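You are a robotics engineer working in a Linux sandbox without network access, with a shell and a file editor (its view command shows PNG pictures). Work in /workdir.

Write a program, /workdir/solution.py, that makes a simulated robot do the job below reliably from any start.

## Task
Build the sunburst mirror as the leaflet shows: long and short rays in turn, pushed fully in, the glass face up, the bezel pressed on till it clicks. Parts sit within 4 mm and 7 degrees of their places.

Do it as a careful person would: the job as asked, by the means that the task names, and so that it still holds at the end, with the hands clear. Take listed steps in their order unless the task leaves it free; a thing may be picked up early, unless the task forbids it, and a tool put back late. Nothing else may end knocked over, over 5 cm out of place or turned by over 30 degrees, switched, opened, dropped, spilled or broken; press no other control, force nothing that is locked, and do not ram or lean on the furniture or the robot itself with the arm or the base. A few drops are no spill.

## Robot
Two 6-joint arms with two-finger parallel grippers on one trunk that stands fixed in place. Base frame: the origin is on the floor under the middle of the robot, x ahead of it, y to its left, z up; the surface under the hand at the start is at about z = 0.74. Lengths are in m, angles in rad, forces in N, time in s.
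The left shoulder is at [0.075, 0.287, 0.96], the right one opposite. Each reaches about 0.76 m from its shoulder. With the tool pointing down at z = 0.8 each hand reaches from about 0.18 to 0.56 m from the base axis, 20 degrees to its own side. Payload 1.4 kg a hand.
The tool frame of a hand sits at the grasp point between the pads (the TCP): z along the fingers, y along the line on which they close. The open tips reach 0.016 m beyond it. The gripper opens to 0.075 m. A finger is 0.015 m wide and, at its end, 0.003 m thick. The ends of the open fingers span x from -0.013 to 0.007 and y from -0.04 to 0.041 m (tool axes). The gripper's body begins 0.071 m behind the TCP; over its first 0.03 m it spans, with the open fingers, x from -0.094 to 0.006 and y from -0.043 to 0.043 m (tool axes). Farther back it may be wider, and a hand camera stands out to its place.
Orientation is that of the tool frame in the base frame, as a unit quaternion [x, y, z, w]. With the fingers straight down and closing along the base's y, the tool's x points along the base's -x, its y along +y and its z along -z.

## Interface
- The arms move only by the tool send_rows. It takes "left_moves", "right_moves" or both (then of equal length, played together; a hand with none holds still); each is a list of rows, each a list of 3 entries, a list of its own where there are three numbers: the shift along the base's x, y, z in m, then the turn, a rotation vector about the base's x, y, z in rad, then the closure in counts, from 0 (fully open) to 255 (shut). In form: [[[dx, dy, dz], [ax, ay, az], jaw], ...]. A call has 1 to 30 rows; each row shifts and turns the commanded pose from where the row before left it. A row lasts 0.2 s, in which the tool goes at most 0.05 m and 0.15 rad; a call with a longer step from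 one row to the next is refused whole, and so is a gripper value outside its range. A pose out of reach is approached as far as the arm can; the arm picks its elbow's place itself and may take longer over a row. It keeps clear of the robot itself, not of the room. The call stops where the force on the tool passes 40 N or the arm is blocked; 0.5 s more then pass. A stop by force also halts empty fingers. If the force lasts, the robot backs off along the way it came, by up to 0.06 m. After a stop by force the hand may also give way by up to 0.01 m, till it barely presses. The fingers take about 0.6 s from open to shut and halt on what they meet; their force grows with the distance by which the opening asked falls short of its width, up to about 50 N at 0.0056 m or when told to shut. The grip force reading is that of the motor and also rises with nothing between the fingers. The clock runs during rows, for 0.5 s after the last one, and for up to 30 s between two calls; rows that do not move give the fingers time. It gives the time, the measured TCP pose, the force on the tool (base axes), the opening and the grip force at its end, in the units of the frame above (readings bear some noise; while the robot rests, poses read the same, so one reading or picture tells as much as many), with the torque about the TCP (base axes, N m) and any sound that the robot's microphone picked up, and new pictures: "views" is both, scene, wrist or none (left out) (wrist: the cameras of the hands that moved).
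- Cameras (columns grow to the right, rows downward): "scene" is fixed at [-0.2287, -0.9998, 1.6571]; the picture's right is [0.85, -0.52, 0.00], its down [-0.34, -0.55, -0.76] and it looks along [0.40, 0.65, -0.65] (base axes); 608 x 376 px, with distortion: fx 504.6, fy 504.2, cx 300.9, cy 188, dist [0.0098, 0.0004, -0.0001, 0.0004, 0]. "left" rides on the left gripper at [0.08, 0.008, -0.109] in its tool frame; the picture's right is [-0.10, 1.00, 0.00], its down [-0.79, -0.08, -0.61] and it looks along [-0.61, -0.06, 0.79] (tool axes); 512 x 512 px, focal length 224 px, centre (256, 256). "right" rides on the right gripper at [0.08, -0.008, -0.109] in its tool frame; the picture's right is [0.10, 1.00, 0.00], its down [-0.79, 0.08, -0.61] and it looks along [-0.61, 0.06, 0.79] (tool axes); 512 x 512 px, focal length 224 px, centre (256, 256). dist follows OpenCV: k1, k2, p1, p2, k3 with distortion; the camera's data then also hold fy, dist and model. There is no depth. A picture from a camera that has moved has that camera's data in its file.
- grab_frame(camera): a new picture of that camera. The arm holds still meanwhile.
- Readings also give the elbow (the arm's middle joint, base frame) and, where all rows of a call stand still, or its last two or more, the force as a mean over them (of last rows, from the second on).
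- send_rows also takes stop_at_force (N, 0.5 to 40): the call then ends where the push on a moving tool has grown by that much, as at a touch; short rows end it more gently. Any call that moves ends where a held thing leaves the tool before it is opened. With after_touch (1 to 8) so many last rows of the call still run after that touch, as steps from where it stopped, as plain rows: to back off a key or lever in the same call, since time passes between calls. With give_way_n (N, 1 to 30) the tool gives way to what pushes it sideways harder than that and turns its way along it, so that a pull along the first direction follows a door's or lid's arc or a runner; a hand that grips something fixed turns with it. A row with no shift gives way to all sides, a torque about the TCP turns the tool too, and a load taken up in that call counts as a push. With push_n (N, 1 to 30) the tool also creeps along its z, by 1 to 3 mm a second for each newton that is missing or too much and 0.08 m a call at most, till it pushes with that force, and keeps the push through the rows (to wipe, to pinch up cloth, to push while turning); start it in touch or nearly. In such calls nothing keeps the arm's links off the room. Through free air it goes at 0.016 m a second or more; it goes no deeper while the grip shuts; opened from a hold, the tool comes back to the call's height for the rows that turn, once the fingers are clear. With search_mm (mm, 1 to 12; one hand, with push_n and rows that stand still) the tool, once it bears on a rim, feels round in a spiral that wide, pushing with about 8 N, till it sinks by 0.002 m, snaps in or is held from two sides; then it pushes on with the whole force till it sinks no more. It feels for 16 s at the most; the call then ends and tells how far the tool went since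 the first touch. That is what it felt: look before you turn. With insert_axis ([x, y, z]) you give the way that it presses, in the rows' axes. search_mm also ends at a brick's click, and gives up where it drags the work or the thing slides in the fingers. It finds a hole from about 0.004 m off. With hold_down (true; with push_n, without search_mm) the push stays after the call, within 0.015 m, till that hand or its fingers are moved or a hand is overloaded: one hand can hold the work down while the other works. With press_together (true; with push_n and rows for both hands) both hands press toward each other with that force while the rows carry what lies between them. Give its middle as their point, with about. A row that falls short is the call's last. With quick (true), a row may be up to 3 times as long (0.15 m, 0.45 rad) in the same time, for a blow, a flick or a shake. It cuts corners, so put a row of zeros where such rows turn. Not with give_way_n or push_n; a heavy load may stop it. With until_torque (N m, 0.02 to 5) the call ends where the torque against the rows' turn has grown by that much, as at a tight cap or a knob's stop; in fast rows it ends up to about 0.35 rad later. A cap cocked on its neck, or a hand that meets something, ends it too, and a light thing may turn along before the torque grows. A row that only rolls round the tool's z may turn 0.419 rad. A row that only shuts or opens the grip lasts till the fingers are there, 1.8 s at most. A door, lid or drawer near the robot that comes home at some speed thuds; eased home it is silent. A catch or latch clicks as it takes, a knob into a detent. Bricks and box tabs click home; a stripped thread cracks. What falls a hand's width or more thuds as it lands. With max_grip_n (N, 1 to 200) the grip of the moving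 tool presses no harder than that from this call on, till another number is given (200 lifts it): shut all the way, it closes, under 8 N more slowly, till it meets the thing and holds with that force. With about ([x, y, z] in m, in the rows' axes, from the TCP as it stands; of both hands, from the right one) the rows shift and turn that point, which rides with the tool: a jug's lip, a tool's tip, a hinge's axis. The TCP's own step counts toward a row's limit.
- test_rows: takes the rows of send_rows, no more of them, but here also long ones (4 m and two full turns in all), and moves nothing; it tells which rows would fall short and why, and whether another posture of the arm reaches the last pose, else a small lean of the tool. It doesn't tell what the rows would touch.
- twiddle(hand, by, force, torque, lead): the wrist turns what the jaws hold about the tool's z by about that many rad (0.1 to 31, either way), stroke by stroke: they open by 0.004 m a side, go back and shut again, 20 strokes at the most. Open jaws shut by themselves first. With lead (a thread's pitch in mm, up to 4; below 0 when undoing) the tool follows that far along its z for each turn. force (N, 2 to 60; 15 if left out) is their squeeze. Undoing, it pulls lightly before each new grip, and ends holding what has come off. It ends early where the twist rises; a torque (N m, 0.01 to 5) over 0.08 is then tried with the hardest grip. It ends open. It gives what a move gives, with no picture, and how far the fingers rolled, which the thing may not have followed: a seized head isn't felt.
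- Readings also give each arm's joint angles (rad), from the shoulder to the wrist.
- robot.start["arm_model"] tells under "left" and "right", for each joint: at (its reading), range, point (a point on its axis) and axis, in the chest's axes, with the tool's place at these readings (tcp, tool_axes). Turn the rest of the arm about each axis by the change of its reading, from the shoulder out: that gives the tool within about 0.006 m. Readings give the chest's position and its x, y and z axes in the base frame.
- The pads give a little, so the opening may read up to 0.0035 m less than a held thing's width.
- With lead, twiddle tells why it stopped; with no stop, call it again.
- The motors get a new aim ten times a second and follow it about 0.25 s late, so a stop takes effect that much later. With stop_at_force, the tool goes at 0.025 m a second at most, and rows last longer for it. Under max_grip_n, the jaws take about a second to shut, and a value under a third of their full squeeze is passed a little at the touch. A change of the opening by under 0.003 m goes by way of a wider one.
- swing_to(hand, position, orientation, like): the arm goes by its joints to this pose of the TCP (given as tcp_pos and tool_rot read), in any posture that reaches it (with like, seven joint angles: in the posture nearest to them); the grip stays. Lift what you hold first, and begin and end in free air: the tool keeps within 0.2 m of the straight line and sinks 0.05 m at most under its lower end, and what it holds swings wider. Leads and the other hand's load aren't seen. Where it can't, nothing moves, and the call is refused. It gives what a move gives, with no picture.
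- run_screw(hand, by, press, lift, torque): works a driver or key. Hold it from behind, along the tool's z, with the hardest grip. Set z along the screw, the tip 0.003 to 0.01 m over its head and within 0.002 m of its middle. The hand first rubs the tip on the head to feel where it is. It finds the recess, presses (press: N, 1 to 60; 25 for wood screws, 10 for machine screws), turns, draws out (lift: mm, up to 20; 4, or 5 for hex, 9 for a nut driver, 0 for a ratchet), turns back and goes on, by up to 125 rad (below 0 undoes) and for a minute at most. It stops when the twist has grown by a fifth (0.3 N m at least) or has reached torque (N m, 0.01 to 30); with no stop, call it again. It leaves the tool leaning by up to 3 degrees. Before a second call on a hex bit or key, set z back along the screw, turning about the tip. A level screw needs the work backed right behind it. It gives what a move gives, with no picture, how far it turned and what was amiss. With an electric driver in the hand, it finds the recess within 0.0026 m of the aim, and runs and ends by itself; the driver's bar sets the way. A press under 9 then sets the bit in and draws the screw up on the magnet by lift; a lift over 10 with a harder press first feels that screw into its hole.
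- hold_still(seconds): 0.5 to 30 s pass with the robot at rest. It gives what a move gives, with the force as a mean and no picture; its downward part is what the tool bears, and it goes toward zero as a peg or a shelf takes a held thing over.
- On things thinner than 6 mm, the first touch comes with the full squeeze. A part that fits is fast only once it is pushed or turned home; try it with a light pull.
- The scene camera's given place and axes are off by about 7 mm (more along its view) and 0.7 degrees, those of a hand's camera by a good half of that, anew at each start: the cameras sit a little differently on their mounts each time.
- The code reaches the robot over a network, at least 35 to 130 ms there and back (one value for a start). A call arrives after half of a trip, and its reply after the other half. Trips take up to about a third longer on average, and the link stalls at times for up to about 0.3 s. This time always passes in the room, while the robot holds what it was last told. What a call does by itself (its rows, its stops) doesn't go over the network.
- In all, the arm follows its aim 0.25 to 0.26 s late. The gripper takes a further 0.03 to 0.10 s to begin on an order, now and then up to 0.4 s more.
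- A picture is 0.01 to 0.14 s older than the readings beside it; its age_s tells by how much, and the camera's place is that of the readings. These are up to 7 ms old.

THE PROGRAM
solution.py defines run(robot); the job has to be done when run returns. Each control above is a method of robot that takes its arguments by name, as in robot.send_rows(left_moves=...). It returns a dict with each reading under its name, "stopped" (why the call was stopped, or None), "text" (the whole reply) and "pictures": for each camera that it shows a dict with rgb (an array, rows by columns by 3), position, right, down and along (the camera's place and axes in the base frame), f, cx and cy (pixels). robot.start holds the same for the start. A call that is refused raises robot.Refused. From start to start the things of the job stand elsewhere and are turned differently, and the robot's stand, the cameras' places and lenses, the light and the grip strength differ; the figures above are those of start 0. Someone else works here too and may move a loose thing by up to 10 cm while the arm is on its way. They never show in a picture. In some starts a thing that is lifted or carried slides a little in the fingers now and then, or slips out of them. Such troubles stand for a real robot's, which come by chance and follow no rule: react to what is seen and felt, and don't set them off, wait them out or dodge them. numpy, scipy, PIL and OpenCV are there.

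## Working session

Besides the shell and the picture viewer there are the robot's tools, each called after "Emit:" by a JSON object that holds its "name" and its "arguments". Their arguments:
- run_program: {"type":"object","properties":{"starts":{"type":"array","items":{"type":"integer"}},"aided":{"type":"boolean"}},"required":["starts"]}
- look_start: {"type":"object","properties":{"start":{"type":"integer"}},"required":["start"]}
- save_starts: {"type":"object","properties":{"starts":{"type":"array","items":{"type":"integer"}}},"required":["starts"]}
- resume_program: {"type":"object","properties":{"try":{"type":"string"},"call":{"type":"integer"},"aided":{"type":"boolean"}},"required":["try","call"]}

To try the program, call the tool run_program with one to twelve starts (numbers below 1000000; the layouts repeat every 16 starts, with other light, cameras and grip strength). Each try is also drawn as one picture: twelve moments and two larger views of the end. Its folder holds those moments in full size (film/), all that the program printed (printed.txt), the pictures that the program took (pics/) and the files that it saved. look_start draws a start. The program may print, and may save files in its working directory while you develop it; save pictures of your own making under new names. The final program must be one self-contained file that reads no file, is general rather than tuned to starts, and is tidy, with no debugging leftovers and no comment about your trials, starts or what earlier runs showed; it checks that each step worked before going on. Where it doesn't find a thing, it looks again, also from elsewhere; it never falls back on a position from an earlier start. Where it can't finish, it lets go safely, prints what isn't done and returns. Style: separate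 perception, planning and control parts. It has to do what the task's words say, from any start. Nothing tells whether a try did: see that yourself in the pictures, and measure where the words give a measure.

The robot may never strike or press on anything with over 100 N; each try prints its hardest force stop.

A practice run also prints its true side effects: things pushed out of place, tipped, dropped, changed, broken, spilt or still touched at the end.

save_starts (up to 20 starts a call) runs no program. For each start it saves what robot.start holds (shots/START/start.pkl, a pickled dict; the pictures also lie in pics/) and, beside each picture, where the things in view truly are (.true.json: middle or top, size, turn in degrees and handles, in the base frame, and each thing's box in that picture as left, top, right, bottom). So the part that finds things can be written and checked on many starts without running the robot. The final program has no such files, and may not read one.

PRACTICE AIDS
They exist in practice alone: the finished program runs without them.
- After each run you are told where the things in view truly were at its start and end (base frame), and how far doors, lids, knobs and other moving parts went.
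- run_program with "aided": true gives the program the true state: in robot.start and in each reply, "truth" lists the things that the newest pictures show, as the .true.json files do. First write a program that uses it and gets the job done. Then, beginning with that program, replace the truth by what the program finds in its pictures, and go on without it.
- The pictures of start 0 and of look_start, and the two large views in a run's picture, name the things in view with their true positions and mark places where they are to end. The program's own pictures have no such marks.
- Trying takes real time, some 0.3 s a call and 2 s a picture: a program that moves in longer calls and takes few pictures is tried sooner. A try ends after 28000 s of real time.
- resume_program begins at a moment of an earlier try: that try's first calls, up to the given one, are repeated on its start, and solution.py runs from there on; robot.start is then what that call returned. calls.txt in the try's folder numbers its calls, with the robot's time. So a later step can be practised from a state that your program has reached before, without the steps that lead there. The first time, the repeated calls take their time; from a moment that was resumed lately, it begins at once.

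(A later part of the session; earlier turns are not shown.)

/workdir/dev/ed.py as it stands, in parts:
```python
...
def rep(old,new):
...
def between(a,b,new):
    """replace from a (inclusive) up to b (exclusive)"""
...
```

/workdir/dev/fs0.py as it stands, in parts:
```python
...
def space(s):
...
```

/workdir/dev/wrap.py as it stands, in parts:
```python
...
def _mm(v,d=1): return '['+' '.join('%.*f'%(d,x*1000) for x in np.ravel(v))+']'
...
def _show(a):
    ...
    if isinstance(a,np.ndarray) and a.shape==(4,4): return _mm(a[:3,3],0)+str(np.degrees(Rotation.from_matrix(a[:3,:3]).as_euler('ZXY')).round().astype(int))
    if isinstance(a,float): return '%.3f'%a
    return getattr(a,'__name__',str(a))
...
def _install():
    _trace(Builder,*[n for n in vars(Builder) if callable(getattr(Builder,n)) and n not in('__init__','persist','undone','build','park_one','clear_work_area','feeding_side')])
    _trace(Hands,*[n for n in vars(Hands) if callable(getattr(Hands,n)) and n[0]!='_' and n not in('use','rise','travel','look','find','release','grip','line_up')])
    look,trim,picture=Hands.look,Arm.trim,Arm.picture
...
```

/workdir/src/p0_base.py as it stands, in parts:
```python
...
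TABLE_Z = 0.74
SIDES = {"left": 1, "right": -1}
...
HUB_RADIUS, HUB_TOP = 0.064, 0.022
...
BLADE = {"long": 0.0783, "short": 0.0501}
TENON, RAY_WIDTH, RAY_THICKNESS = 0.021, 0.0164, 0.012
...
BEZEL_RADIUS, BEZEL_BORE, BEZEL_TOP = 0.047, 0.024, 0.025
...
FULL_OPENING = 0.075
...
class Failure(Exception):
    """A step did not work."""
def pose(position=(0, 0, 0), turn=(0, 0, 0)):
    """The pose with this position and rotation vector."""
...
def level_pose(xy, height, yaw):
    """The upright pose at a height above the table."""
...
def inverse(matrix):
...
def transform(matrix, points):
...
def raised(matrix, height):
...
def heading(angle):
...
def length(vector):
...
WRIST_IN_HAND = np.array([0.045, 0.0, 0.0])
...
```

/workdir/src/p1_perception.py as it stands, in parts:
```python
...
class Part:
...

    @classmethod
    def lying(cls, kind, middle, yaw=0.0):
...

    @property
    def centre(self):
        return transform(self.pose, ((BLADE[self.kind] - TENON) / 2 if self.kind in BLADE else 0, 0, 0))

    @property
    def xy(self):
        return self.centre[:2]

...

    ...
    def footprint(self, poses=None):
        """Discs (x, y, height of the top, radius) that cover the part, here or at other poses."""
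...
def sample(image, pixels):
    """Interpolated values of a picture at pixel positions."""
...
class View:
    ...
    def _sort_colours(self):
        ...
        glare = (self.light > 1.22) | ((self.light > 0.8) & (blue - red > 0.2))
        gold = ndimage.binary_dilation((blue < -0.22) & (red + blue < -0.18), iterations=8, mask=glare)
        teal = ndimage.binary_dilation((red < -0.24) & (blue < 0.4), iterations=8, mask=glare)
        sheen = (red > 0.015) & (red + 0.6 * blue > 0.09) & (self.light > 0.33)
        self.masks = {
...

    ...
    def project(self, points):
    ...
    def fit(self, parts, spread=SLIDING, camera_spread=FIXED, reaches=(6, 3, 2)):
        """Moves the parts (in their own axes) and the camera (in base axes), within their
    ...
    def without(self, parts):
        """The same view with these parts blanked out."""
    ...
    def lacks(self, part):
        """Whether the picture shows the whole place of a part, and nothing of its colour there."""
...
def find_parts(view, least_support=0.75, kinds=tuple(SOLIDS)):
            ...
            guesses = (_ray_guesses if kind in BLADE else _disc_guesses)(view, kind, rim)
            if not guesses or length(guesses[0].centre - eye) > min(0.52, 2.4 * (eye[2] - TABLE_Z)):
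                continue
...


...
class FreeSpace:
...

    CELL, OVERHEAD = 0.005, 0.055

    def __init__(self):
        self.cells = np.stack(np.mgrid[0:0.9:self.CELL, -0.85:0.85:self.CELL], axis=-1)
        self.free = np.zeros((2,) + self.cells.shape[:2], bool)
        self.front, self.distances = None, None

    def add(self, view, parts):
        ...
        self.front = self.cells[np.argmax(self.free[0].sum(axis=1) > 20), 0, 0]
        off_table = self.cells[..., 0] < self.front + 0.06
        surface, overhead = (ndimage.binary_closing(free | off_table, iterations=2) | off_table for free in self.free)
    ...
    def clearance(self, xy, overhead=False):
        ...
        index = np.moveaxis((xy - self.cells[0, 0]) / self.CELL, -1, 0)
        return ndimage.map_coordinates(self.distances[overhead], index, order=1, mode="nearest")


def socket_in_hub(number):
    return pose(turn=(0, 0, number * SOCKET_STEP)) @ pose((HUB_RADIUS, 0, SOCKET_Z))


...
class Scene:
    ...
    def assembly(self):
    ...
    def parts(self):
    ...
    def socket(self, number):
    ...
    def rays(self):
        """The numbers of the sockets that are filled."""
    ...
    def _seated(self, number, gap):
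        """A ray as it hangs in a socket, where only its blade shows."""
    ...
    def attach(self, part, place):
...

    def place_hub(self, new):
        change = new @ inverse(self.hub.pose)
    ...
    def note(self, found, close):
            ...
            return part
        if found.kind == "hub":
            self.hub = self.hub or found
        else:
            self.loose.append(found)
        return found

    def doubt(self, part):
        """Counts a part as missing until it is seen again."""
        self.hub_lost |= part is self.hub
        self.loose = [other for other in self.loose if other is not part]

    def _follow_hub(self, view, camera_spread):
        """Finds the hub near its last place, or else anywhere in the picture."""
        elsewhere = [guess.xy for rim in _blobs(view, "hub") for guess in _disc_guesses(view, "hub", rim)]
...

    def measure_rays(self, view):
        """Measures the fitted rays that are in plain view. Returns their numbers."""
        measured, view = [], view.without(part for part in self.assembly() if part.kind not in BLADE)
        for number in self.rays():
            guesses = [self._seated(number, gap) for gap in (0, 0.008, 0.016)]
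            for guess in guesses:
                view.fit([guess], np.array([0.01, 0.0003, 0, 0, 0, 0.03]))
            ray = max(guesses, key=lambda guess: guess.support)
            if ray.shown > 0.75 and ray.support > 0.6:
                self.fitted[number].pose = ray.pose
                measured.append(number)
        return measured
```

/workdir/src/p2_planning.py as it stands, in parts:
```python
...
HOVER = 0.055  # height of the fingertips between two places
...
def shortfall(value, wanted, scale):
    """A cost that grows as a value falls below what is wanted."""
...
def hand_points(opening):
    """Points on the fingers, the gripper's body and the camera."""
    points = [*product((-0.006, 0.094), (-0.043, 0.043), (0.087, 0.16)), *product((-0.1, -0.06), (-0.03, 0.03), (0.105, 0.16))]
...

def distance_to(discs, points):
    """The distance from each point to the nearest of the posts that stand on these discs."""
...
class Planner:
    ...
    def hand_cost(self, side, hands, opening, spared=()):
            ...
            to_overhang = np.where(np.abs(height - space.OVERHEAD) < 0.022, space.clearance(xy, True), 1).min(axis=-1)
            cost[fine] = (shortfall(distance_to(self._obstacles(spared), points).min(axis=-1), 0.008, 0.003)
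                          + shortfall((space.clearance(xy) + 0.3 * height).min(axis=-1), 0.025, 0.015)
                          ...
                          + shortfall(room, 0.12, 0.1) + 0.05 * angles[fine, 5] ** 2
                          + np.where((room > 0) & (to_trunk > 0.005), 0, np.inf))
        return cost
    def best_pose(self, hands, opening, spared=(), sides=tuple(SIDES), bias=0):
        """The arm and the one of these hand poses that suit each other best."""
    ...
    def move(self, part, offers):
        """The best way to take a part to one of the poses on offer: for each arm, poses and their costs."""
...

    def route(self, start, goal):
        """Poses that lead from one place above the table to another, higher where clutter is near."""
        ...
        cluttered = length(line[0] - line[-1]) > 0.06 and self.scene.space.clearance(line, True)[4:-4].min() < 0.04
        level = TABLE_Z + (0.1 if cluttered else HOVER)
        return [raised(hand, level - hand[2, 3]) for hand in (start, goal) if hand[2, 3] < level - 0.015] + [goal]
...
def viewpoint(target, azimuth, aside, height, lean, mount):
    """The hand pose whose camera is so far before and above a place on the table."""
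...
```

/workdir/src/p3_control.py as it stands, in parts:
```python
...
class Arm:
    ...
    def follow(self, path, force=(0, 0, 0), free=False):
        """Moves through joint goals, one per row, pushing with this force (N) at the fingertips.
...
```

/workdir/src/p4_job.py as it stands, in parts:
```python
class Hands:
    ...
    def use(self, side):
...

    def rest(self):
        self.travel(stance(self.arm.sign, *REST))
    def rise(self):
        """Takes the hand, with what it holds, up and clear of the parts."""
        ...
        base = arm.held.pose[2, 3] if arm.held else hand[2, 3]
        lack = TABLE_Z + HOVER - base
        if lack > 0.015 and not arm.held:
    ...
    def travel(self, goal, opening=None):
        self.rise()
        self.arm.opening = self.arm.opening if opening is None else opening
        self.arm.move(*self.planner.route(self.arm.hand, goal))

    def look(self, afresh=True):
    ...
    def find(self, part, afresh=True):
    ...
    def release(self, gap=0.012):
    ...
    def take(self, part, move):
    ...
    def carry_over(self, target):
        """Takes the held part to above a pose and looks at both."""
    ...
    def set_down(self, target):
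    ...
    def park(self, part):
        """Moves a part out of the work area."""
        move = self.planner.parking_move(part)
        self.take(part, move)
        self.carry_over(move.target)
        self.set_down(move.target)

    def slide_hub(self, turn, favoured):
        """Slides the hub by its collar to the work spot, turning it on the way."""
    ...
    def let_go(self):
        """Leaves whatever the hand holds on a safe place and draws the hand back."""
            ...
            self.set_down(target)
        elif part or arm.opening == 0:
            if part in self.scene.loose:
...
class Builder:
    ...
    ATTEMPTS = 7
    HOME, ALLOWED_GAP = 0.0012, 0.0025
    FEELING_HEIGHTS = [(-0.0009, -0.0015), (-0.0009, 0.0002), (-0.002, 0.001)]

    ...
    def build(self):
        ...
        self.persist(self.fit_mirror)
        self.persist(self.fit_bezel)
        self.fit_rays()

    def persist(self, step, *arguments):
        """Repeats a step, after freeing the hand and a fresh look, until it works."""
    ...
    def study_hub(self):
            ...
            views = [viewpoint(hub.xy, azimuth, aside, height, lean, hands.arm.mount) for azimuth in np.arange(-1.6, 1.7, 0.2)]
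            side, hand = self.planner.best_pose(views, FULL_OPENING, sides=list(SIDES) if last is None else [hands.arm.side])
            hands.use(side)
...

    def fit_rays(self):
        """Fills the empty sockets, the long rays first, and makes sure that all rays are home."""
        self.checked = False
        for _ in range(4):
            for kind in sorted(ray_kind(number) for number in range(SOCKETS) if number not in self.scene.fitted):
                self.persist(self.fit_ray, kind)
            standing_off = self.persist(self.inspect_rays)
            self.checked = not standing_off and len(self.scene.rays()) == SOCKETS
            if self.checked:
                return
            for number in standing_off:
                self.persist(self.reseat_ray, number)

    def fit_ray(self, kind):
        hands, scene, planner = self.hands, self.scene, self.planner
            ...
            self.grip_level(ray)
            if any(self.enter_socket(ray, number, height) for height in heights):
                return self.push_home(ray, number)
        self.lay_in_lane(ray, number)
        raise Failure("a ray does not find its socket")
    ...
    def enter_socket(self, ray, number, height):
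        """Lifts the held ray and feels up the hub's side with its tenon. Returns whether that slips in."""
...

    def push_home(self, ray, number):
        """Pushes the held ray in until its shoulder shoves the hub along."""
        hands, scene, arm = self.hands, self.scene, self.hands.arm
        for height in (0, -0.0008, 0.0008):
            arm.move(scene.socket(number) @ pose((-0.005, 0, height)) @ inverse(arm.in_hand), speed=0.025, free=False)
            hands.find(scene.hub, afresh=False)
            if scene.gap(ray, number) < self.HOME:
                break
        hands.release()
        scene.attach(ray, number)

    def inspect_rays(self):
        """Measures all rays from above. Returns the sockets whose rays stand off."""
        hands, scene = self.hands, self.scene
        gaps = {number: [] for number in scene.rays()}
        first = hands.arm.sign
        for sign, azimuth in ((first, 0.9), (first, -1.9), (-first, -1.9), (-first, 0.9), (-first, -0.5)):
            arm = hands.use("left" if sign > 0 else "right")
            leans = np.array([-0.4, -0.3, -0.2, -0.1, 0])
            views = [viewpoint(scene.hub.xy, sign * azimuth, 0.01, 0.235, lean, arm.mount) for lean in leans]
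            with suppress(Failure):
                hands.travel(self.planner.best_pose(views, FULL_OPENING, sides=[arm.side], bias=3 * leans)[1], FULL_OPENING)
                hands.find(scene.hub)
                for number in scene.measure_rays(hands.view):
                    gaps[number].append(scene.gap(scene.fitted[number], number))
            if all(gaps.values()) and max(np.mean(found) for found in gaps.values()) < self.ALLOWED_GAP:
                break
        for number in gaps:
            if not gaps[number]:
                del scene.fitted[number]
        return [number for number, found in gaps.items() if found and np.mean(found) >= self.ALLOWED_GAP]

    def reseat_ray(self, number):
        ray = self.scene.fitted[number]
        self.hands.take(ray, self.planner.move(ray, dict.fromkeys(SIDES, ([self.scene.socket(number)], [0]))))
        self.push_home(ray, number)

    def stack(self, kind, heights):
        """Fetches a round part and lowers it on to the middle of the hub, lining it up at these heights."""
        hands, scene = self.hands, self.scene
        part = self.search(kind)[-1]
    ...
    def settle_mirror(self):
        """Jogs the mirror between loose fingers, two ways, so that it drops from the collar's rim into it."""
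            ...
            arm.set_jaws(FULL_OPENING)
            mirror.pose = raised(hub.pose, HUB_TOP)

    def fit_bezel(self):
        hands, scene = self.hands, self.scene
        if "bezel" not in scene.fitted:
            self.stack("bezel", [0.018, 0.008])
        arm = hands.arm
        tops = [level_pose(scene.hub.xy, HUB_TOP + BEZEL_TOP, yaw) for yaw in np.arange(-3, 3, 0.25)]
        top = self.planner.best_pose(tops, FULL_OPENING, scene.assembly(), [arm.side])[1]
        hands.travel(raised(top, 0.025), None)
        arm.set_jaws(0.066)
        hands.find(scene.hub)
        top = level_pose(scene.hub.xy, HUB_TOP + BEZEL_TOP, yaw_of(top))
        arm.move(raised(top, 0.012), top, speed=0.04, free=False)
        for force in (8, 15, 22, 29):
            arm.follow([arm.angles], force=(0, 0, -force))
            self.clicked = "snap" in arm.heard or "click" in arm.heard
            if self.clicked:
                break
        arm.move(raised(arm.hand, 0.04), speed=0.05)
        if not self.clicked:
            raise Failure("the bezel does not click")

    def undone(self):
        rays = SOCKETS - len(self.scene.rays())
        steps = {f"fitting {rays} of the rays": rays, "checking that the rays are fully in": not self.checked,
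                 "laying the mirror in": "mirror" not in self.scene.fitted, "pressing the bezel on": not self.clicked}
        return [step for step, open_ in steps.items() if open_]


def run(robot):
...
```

```bash
cd /workdir/dev; python3 - <<'E'
from ed import *
# glare
rep('''        gold = ndimage.binary_dilation((blue < -0.22) & (red + blue < -0.18), iterations=8, mask=glare)
        teal = ndimage.binary_dilation((red < -0.24) & (blue < 0.4), iterations=8, mask=glare)
''','''        blaze = self.light > 1.35
        gold, teal = (ndimage.binary_dilation(ndimage.binary_dilation(paint, iterations=8, mask=glare), iterations=40, mask=blaze)
                      for paint in ((blue < -0.22) & (red + blue < -0.18), (red < -0.24) & (blue < 0.4)))
        gold, teal = gold | (blaze & ~teal), teal | (blaze & ~gold)
''')
rep("> min(0.52, 2.4 * (eye[2] - TABLE_Z)):","> np.clip(2.4 * (eye[2] - TABLE_Z), 0.26, 0.52):")
# back wall
rep('''    CELL, OVERHEAD = 0.005, 0.055
''','''    CELL, OVERHEAD = 0.005, 0.055
    LEAFLET_LEAN, LEAFLET_DEPTH = 0.4, 0.12
''')
rep("        self.front, self.distances = None, None\n","        self.front = self.back = self.distances = None\n")
rep('''        off_table = self.cells''','''        farthest = (self.free[0] * self.cells[..., 0]).max(axis=0)
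        self.back = np.percentile(farthest[np.abs(self.cells[0, :, 1]) < 0.5], 35)
        off_table = self.cells''')
rep('''order=1, mode="nearest")
''','''order=1, mode="nearest")

    def before_wall(self, points):
        """How far each point stays before the wall and the leaflets that lean on it."""
        return self.back + np.minimum(self.LEAFLET_LEAN * (points[..., 2] - TABLE_Z), self.LEAFLET_DEPTH) - points[..., 0]
''')
rep('''"""Points on the fingers, the gripper's body and the camera."""''','''"""Points on the fingers, the gripper's body and the camera."""''')
rep('''def distance_to(discs''','''WRIST_POINTS = np.array([WRIST_IN_HAND + (*0.05 * heading(angle), z) for angle in np.arange(6) for z in (0.2, 0.29)])


def distance_to(discs''')
rep('''            cost[fine] = (shortfall(distance_to''','''            to_wall = space.before_wall(transform(hands[fine], WRIST_POINTS + (0, 0, HOVER))).min(axis=-1)
            cost[fine] = (shortfall(distance_to''')
rep('''                          + np.where((room > 0) & (to_trunk > 0.005), 0, np.inf))''','''                          + shortfall(to_wall, 0.03, 0.015)
                          + np.where((room > 0) & (to_trunk > 0.005) & (to_wall > 0), 0, np.inf))''')
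# guards
rep('''        if found.kind == "hub":
            self.hub = self.hub or found
        else:
            self.loose.append(found)
        return found
''','''        if found.kind == "hub":
            self.hub = self.hub or found
        elif self._may_be_loose(found):
            self.loose.append(found)
        return found

    def _may_be_loose(self, found):
        """Whether a part seen on the table can be other than one that is fitted."""
        if sum(part.kind == found.kind for part in self.fitted.values()) == self.COUNTS[found.kind]:
            return False
        discs = found.footprint()
        return not self.fitted or np.min(length(discs[:, :2] - self.hub.xy) - discs[:, 3]) > HUB_RADIUS - 0.011
''')
# heights
rep('''    def route(self''','''    @property
    def hover(self):
        """The height at which a hand passes over all parts."""
        return HOVER + 0.03 * ("bezel" in self.scene.fitted)

    def route(self''')
rep("(0.1 if cluttered else HOVER)","(0.1 if cluttered else self.hover)")
rep("lack = TABLE_Z + HOVER - base","lack = TABLE_Z + self.planner.hover - base")
rep("self.planner.best_pose(views, FULL_OPENING, sides=list(SIDES) if last is None else [hands.arm.side])","self.planner.best_pose(views, FULL_OPENING)")
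# detach
rep('''    def place_hub(self''','''    def detach(self, part):
        if part not in self.loose:
            self.fitted = {place: other for place, other in self.fitted.items() if other is not part}
            self.loose.append(part)

    def place_hub(self''')
rep('''        self.take(part, move)
        self.carry_over(move.target)
        self.set_down(move.target)
''','''        self.take(part, move)
        self.scene.detach(part)
        self.carry_over(move.target)
        self.set_down(move.target)
''')
between('''    def measure_rays(self''',None,'''    def measure_rays(self, view):
        """The gaps of the fitted rays that are in plain view, by socket. Sockets seen to be empty are freed."""
        gaps, view = {}, view.without(part for part in self.assembly() if part.kind not in BLADE)
        for number in self.rays():
            guesses = [self._seated(number, gap) for gap in (0, 0.008, 0.016)]
            for guess in guesses:
                view.fit([guess], np.array([0.01, 0.0003, 0, 0, 0, 0.03]))
            ray = max(guesses, key=lambda guess: guess.support)
            point = view.project(transform(ray.pose, [(BLADE[ray.kind], 0, 0)]))
            if ray.shown > 0.6 and ray.support > 0.6 and sample(view.open, point)[0] > 0.9:
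                self.fitted[number].pose, gaps[number] = ray.pose, self.gap(ray, number)
            elif view.lacks(self._seated(number, 0.025)):
                del self.fitted[number]
        return gaps
''')
between('''        elif part or arm.opening == 0:''','''        self.rise()


# ====''','''        elif part in self.scene.loose and arm.width > 0.006:
            in_socket = part.kind in BLADE and length(part.pose[:2, 3] - self.scene.hub.xy) < HUB_RADIUS + TENON + 0.004
            self.set_down(Part.lying(part.kind, part.xy + 0.028 * in_socket * heading(part.yaw), part.yaw).pose)
        elif part or arm.opening == 0:
            self.scene.doubt(part)
            self.release()
''')
rep("        self.hub_lost |= part is self.hub\n","        self.hub_lost |= part in self.assembly()[:1]\n")
rep('''    HOME, ALLOWED_GAP = 0.0012, 0.0025
''','''    HOME, NEARLY_HOME = 0.0012, 0.003
''')
rep('''        self.persist(self.fit_bezel)
        self.fit_rays()
''','''        self.persist(self.fit_bezel)
        self.home_rays((0.002, 0.0025, 0.003))
''')
between('''    def fit_rays(self''','''    def fit_ray(self''','''    def fit_rays(self):
        """Fills the empty sockets, the long rays first."""
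        for _ in range(3):
            for kind in sorted(ray_kind(number) for number in range(SOCKETS) if number not in self.scene.fitted):
                self.persist(self.fit_ray, kind)
            self.home_rays((0.0015, 0.0023, 0.003))
            if len(self.scene.rays()) == SOCKETS:
                return
        raise Failure("the rays do not stay in")

''')
rep('''            if any(self.enter_socket(ray, number, height) for height in heights):
                return self.push_home(ray, number)
''','''            if any(self.enter_socket(ray, number, height) for height in heights) and self.push_home(ray, number):
                hands.release()
                return scene.attach(ray, number)
''')
between('''    def push_home(self''','''    def stack(self''','''    def push_home(self, ray, number):
        """Pushes the held ray in until its shoulder shoves the hub along. Returns whether it got there."""
        hands, scene, arm = self.hands, self.scene, self.hands.arm
        for height in (0, -0.0008, 0.0008):
            arm.move(scene.socket(number) @ pose((-0.005, 0, height)) @ inverse(arm.in_hand), speed=0.025, free=False)
            hands.find(scene.hub, afresh=False)
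            if not self.HOME < scene.gap(ray, number) < 0.012:
                break
        return scene.gap(ray, number) < self.NEARLY_HOME

    def home_rays(self, allowed_gaps):
        """Pushes in again the rays that have worked loose, round by round, until none is seen to stand off."""
        self.checked = False
        for allowed in allowed_gaps:
            standing_off = [number for number, gap in self.persist(self.inspect_rays).items() if gap > allowed]
            if not standing_off:
                self.checked = True
                return
            for number in sorted(standing_off, key=lambda number: -self.hands.arm.sign * self.scene.socket(number)[1, 3]):
                with suppress(Failure):
                    self.reseat_ray(number)
                self.hands.let_go()

    def inspect_rays(self):
        """Measures from above how far each ray stands off its socket."""
        hands, scene = self.hands, self.scene
        gaps = {number: [] for number in scene.rays()}
        first, second = sorted(SIDES, key=lambda side: side != hands.arm.side)
        swings, leans = np.mgrid[-0.3:0.31:0.15, -0.35:0.01:0.07].reshape(2, -1)
        for side, azimuth in ((first, 0.7), (first, -1.2), (second, -1.2), (second, 0.7), (second, -0.3)):
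            arm = hands.use(side)
            views = [viewpoint(scene.hub.xy, arm.sign * azimuth + swing, 0.01, 0.235, lean, arm.mount)
                     for swing, lean in zip(swings, leans)]
            with suppress(Failure):
                hands.travel(self.planner.best_pose(views, FULL_OPENING, sides=[side], bias=3 * leans + swings ** 2)[1], FULL_OPENING)
            hands.find(scene.hub)
            for number, gap in scene.measure_rays(hands.view).items():
                gaps[number].append(gap)
            if all(len(gaps[number]) > 1 for number in scene.rays()):
                break
        return {number: np.median(gaps[number] or [np.inf]) for number in scene.rays()}

    def reseat_ray(self, number):
        ray, hands = self.scene.fitted[number], self.hands
        offers = {side: ([self.scene.socket(number)], [0.3 * (side != hands.arm.side)]) for side in SIDES}
        hands.take(ray, self.planner.move(ray, offers))
        self.push_home(ray, number)
        hands.release()
        self.scene.attach(ray, number)

''')
rep("            mirror.pose = raised(hub.pose, HUB_TOP)\n","")
between('''    def fit_bezel(self''','''    def undone''','''    def fit_bezel(self):
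        """Puts the bezel on and presses it. If it does not click, it comes off again and the mirror is settled anew."""
        if "bezel" not in self.scene.fitted:
            for arm in self.hands.arms.values():
                arm.heard = ""
            self.stack("bezel", [0.018, 0.008])
        self.clicked = any(self.press_bezel(turn) for turn in (-0.7, 0.8))
        if not self.clicked:
            self.hands.park(self.scene.fitted["bezel"])
            self.settle_mirror()
            raise Failure("the bezel does not click")

    def press_bezel(self, turn):
        """Presses on two sides of the bezel, harder and harder. Returns whether it has clicked."""
        hands, hub, arm = self.hands, self.scene.hub, self.hands.arm
        yaw = np.arctan2(*(hub.xy - arm.chain.shoulder)[::-1]) + turn * arm.sign
        hands.travel(level_pose(hub.xy, self.planner.hover, yaw), 0.066)
        hands.find(hub)
        top = level_pose(hub.xy, HUB_TOP + BEZEL_TOP, yaw)
        arm.move(raised(top, 0.012), top, speed=0.04, free=False)
        for force in (8, 15, 22, 29):
            arm.follow([arm.angles], force=(0, 0, -force))
            if hands.heard_click():
                break
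        arm.move(raised(arm.hand, 0.04), speed=0.05)
        return hands.heard_click()

''')
rep('''    def rest(self):''','''    def heard_click(self):
        return any(sound in arm.heard for arm in self.arms.values() for sound in ("snap", "click"))

    def rest(self):''')
s=open('wrap.py').read()
s=s.replace("'grip','line_up')","'grip','line_up','heard_click')").replace("    if isinstance(a,float): return","    if isinstance(a,dict): return _mm(list(a.values()))\n    if isinstance(a,float): return")
open('wrap.py','w').write(s)
E
python3 q4.py 034_start44 0 1 | tail -3; python3 rl.py 034_start32 4 0.75 0,0,512,350 148 034_start41:336 533 338 336m 533m 683 683m; python3 pl0.py 0 2 4 5 9 10 11 12 14 15 | tr ' ' '\n' | awk '/^[0-9]+$/{printf "\n%s:",$0} /FAIL|PARK|[a-z][2-9]\.[0-9]|[a-z][0-9][0-9]\./{printf " %s",$0}'; cat de0.py | head -30
```

```text
start44 566
  [ 3 30]  -2.1/ 0.2 -0.2/ 1.7  [12 67]  -0.4/ 0.0  0.2/-0.5  3.1/ 1.4  1.7/ 0.7  2.3/ 0.1  2.0/ 2.4  1.3/ 1.4  1.1/ 1.7
  1.8/ 1.4  0.6/ 0.2  1.9/ 1.7  [18 89]  -0.4/ 0.0 -1.2/-0.5  [ 8 67]   [59 91]   0.9/ 0.1  1.7/ 2.4  1.7/ 1.4  1.6/ 1.7

0: Rl2.7(r0,p-35) Ll5.7
2:
4: Ll2.7 Rs3.8(r-10,p-35)
5: Rs4.2(r0,p-35)
9: Ll5.4(r-20,p0) Ll6.2(r10,p24)
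10: Ls3.5(r-20,p0)
11: Rs6.3(r-30,p12)
12: PARKRs3.6(r-20,p-24) Lm4.7(r0,p-24)[-0.04
14: Rs2.3(r0,p24)
15: PARKLl5.9(r20,p0) PARKLl9.1(r20,p0)from lib import *
cams=pickle.load(open('dev/truecams.pkl','rb'))
t0=time.time();ims=[];out={};LE=[]
for s in range(16):
    st,log,T=load(s);TP=true_parts(T);cnt=np.zeros(len(TP),int);bad=[];out[s]=[]
    for h in SIDES:
        ch=Chain(st,h);pics=[r['pictures'][h] for hh,r in log if hh==h];tint=table_tint(pics);m0=inverse(ch.hand)@campose(st['pictures'][h]);mount=find_mount(pics,m0,tint)
        for (hh,r),(_,Tc,n,e) in zip([('left',st),('right',st)]+log,cams[s]):
            if hh!=h:continue
            q=np.array(r[h+'_joint angles'])[Chain.JOINTS]
            v=View(r['pictures'][h],ch.forward(q),mount,tint,.075)
            v.fit(find_parts(v,.4),SLIDING,levelling(.02,.06),(8,6,4,2));P=find_parts(v);v.fit(P,SLIDING,levelling(.01,.03))
            if Tc is None or n<3:continue
            vt=View(r['pictures'][h],Tc@inverse(mount),mount,tint,.075);vt.fit([p for p in true_parts(T) if length(p.centre-Tc[:3,3])<.5],SLIDING/60,np.r_[[.01]*3,[.05]*3]);Tc=vt.camera
            out[s].append((h,q,mount,v.camera,[(p.kind,p.pose) for p in P],Tc))
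            D=Tc@inverse(v.camera);tw=twist_between(v.hand,vt.hand);LE.append((len(P),tw[2]*1e3,*np.degrees(tw[3:5])))
            for p in P:
                d=[length(transform(D,p.centre)-t.centre)+(t.kind!=p.kind) for t in TP];i=np.argmin(d)
                if d[i]>.02:bad.append(('fp',p.kind,p.xy.round(2),round(p.support,2)));ims.append(draw(v,[p],1))
                else:
                    cnt[i]+=1
                    if p.kind in BLADE and abs(wrap(p.yaw-TP[i].yaw))>1:bad.append(('flip',p.kind,round(length(p.centre-Tc[:3,3]),2)))
    print(s,len(TP),cnt,[(t.kind,t.xy) for t,c in zip(TP,cnt) if c==0],bad)
LE=np.array(LE)
for a,b in((0,1),(1,2),(2,3),(3,5),(5,20)):
    k=(LE[:,0]>=a)&(LE[:,0]<b)
    if k.any():print(a,k.sum(),np.median(LE[k,1:],0),np.percentile(abs(LE[k,1:]),[50,90,100],axis=0).T.ravel())
print(time.time()-t0);pickle.dump(out,open('dev/dets.pkl','wb'))
if ims:sheet(ims[:12],4)
```

View /workdir/dev/m.jpg

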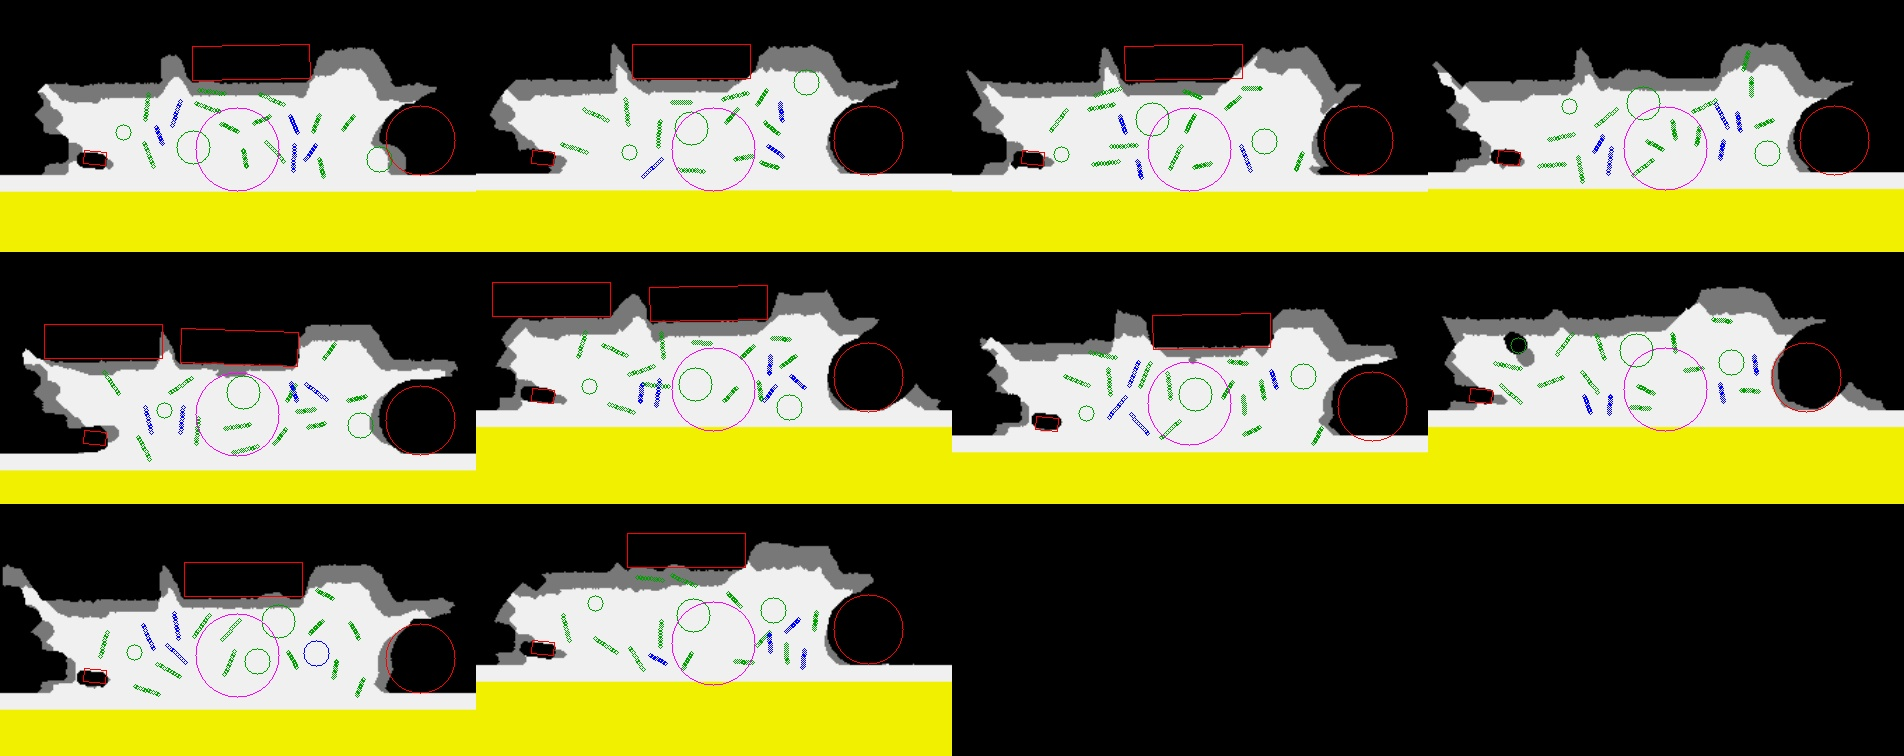

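```bash
cd /workdir; ls; wc -l src/*; cat src/p0_base.py; ls runs | tail -20
```

```text
dev
pics
runs
shots
solution.py
src
start0
  169 src/p0_base.py
  660 src/p1_perception.py
  283 src/p2_planning.py
  150 src/p3_control.py
  501 src/p4_job.py
 1763 total
"""Builds the sunburst mirror: six long rays, six short rays, the glass, the bezel."""
from contextlib import suppress
from copy import copy
from dataclasses import dataclass
from itertools import product

import cv2
import numpy as np
from scipy import ndimage
from scipy.optimize import least_squares
from scipy.spatial.transform import Rotation

# ======================================================================================
# Geometry of the parts and of the robot
# ======================================================================================
# Poses are 4 x 4 matrices in the base frame. The frame of a hand lies between the ends of
# its fingers: x points away from the hand's camera and z points up the fingers.
# The frame of a ray lies at the middle of its shoulder, with x towards its point.
# The frame of a round part lies at the middle of its underside.

TABLE_Z = 0.74
SIDES = {"left": 1, "right": -1}
NAMES = {"hub": "hub", "long": "long ray", "short": "short ray", "mirror": "mirror", "bezel": "bezel"}

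HUB_RADIUS, HUB_TOP = 0.064, 0.022
SOCKETS, SOCKET_Z, SOCKET_WIDTH = 12, 0.011, 0.011
SOCKET_STEP = 2 * np.pi / SOCKETS
BLADE = {"long": 0.0783, "short": 0.0501}
TENON, RAY_WIDTH, RAY_THICKNESS = 0.021, 0.0164, 0.012
MIRROR_RADIUS, MIRROR_TOP = 0.029, 0.014
BEZEL_RADIUS, BEZEL_BORE, BEZEL_TOP = 0.047, 0.024, 0.025

# Sections through a finger: z, least x, greatest x, thickness.
FINGER = np.array([(0.0, -0.0053, 0.0068, 0.0027), (0.0285, -0.007, 0.0272, 0.0065), (0.08, -0.0095, 0.064, 0.0245)])
FULL_OPENING = 0.075
ROW_SECONDS = 0.2


class Failure(Exception):
    """A step did not work."""


def pose(position=(0, 0, 0), turn=(0, 0, 0)):
    """The pose with this position and rotation vector."""
    matrix = np.eye(4)
    matrix[:3, :3] = cv2.Rodrigues(np.asarray(turn, float))[0]
    matrix[:3, 3] = position
    return matrix


def level_pose(xy, height, yaw):
    """The upright pose at a height above the table."""
    return pose((xy[0], xy[1], TABLE_Z + height), (0, 0, yaw))


def inverse(matrix):
    return np.linalg.inv(matrix)


def transform(matrix, points):
    shift = matrix[:3, 3] if matrix.ndim == 2 else matrix[..., None, :3, 3]
    return np.asarray(points) @ np.swapaxes(matrix[..., :3, :3], -1, -2) + shift


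def raised(matrix, height):
    return pose((0, 0, height)) @ matrix


def twist_between(start, end):
    """Shift and rotation vector, in base axes, that lead from one pose to another."""
    turn = Rotation.from_matrix(end[..., :3, :3] @ np.swapaxes(start[..., :3, :3], -1, -2))
    return np.concatenate([end[..., :3, 3] - start[..., :3, 3], turn.as_rotvec()], axis=-1)


def twisted(start, twist):
    end = pose(turn=twist[3:]) @ start
    end[:3, 3] = start[:3, 3] + twist[:3]
    return end


def yaw_of(matrix):
    return np.arctan2(matrix[1, 0] - matrix[0, 1], matrix[0, 0] + matrix[1, 1])


def heading(angle):
    return np.array([np.cos(angle), np.sin(angle)])


def wrap(angle, period=2 * np.pi):
    return (angle + period / 2) % period - period / 2


def length(vector):
    return np.linalg.norm(vector, axis=-1)


HAND_IN_TOOL = pose((0.001, 0, 0.016), (0, np.pi, 0))
WRIST_IN_HAND = np.array([0.045, 0.0, 0.0])


class Chain:
    """The kinematics of one arm, with the errors that calibration finds in its joints."""

    JOINTS = [0, 1, 3, 4, 5, 6]
    MARGINS = np.array([0.1, 0.1, 0.62, 0.09, 0.1, 0.08])
    WORTH = np.array([1, 1, 0.4, 1, 1, 1])  # of the room to a limit: a nearly straight elbow adds little reach
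    # An offset for each joint, the sag of three of them, and a shift of the whole arm.
    ERROR_SPREAD = np.array([0.012, 0.02, 0.02, 0.04, 0.03, 0.04, 0.015, 0.015, 0.015, 0.012, 0.004, 0.005])

    def __init__(self, start, side):
        model = start["arm_model"][side]
        chest, chest_axes = np.array(start["chest position"]), np.array(start["chest axes"])
        self.sign = SIDES[side]
        self.zero = np.array(model["at"])[self.JOINTS]
        self.low, self.high = np.array(model["range"])[self.JOINTS].T
        self.points = np.array(model["point"])[self.JOINTS] @ chest_axes + chest
        axes = np.array(model["axis"])[self.JOINTS] @ chest_axes
        self.axes = axes / length(axes)[:, None]
        self.skews = np.cross(np.eye(3), self.axes[:, None])
        tool_turn = Rotation.from_matrix((np.array(model["tool_axes"]) @ chest_axes).T)
        self.hand = pose(model["tcp"] @ chest_axes + chest, tool_turn.as_rotvec()) @ HAND_IN_TOOL
        self.shoulder = self.points[0, :2]
        self.errors = np.zeros(len(self.ERROR_SPREAD))

    def nominal(self, angles):
        """Hand pose and Jacobian of the faultless arm, for one or many sets of angles."""
        change = (angles - self.zero)[..., None, None]
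        turns = np.eye(3) + np.sin(change) * self.skews + (1 - np.cos(change)) * (self.skews @ self.skews)
        steps = np.zeros(angles.shape + (4, 4))
        steps[..., :3, :3], steps[..., 3, 3] = turns, 1
        steps[..., :3, 3] = self.points - (turns @ self.points[..., None])[..., 0]
        for joint in range(1, 6):
            steps[..., joint, :, :] = steps[..., joint - 1, :, :] @ steps[..., joint, :, :]
        hand = steps[..., 5, :, :] @ self.hand
        axes = (steps[..., :3, :3] @ self.axes[..., None])[..., 0]
        points = (steps[..., :3, :3] @ self.points[..., None])[..., 0] + steps[..., :3, 3]
        columns = np.concatenate([np.cross(axes, hand[..., None, :3, 3] - points), axes], axis=-1)
        return hand, np.swapaxes(columns, -1, -2)

    def _calibrated(self, angles):
        links = angles + self.errors[:6]
        links[..., 1:4] += self.errors[6:9] * np.sin(np.cumsum(angles[..., 1:4], axis=-1))
        hand, jacobian = self.nominal(links)
        hand[..., :3, 3] += self.errors[9:]
        return hand, jacobian

    def forward(self, angles):
        return self._calibrated(angles)[0]

    def jacobian(self, angles):
        return self._calibrated(angles)[1]

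    def solve(self, hands):
        """Motor angles for one or many hand poses, and the room (rad) left to the limits."""
        wrist = hands[..., :2, 3] + hands[..., :2, :3] @ (WRIST_IN_HAND + (0, 0, 0.18)) - self.shoulder
        azimuth = np.arctan2(wrist[..., 1], wrist[..., 0])
        yaw = np.arctan2(-hands[..., 0, 1], hands[..., 1, 1])
        angles = np.zeros(azimuth.shape + (6,)) + (0, 0.7, 1.6, 0.85, np.pi / 2, 0)
        angles[..., 0], angles[..., 5] = -self.sign * azimuth, self.sign * wrap(yaw - azimuth)
        for _ in range(16):
            reached, jacobian = self._calibrated(angles)
            miss = twist_between(reached, hands)
            if np.abs(miss).max() < 1e-5:
                break
            across = np.swapaxes(jacobian, -1, -2)
            step = np.linalg.solve(across @ jacobian + 1e-5 * np.eye(6), across @ miss[..., None])[..., 0]
            angles = angles + step / np.maximum(1, np.abs(step).max(axis=-1, keepdims=True) / 0.4)
        room = np.minimum(angles - self.low - self.MARGINS, self.high - np.minimum(self.MARGINS, 0.1) - angles)
        return angles, np.where(np.abs(miss).max(axis=-1) < 1e-3, (room * self.WORTH).min(axis=-1), -1.0)
022_start3
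023_start3
024_start3
025_start3
025_start8
026_start2
027_start2
028_start2
029_start2
030_start2
031_start2
032_start2
033_start0
033_start2
034_start32
034_start35
034_start37
034_start41
034_start44
034_start47
```

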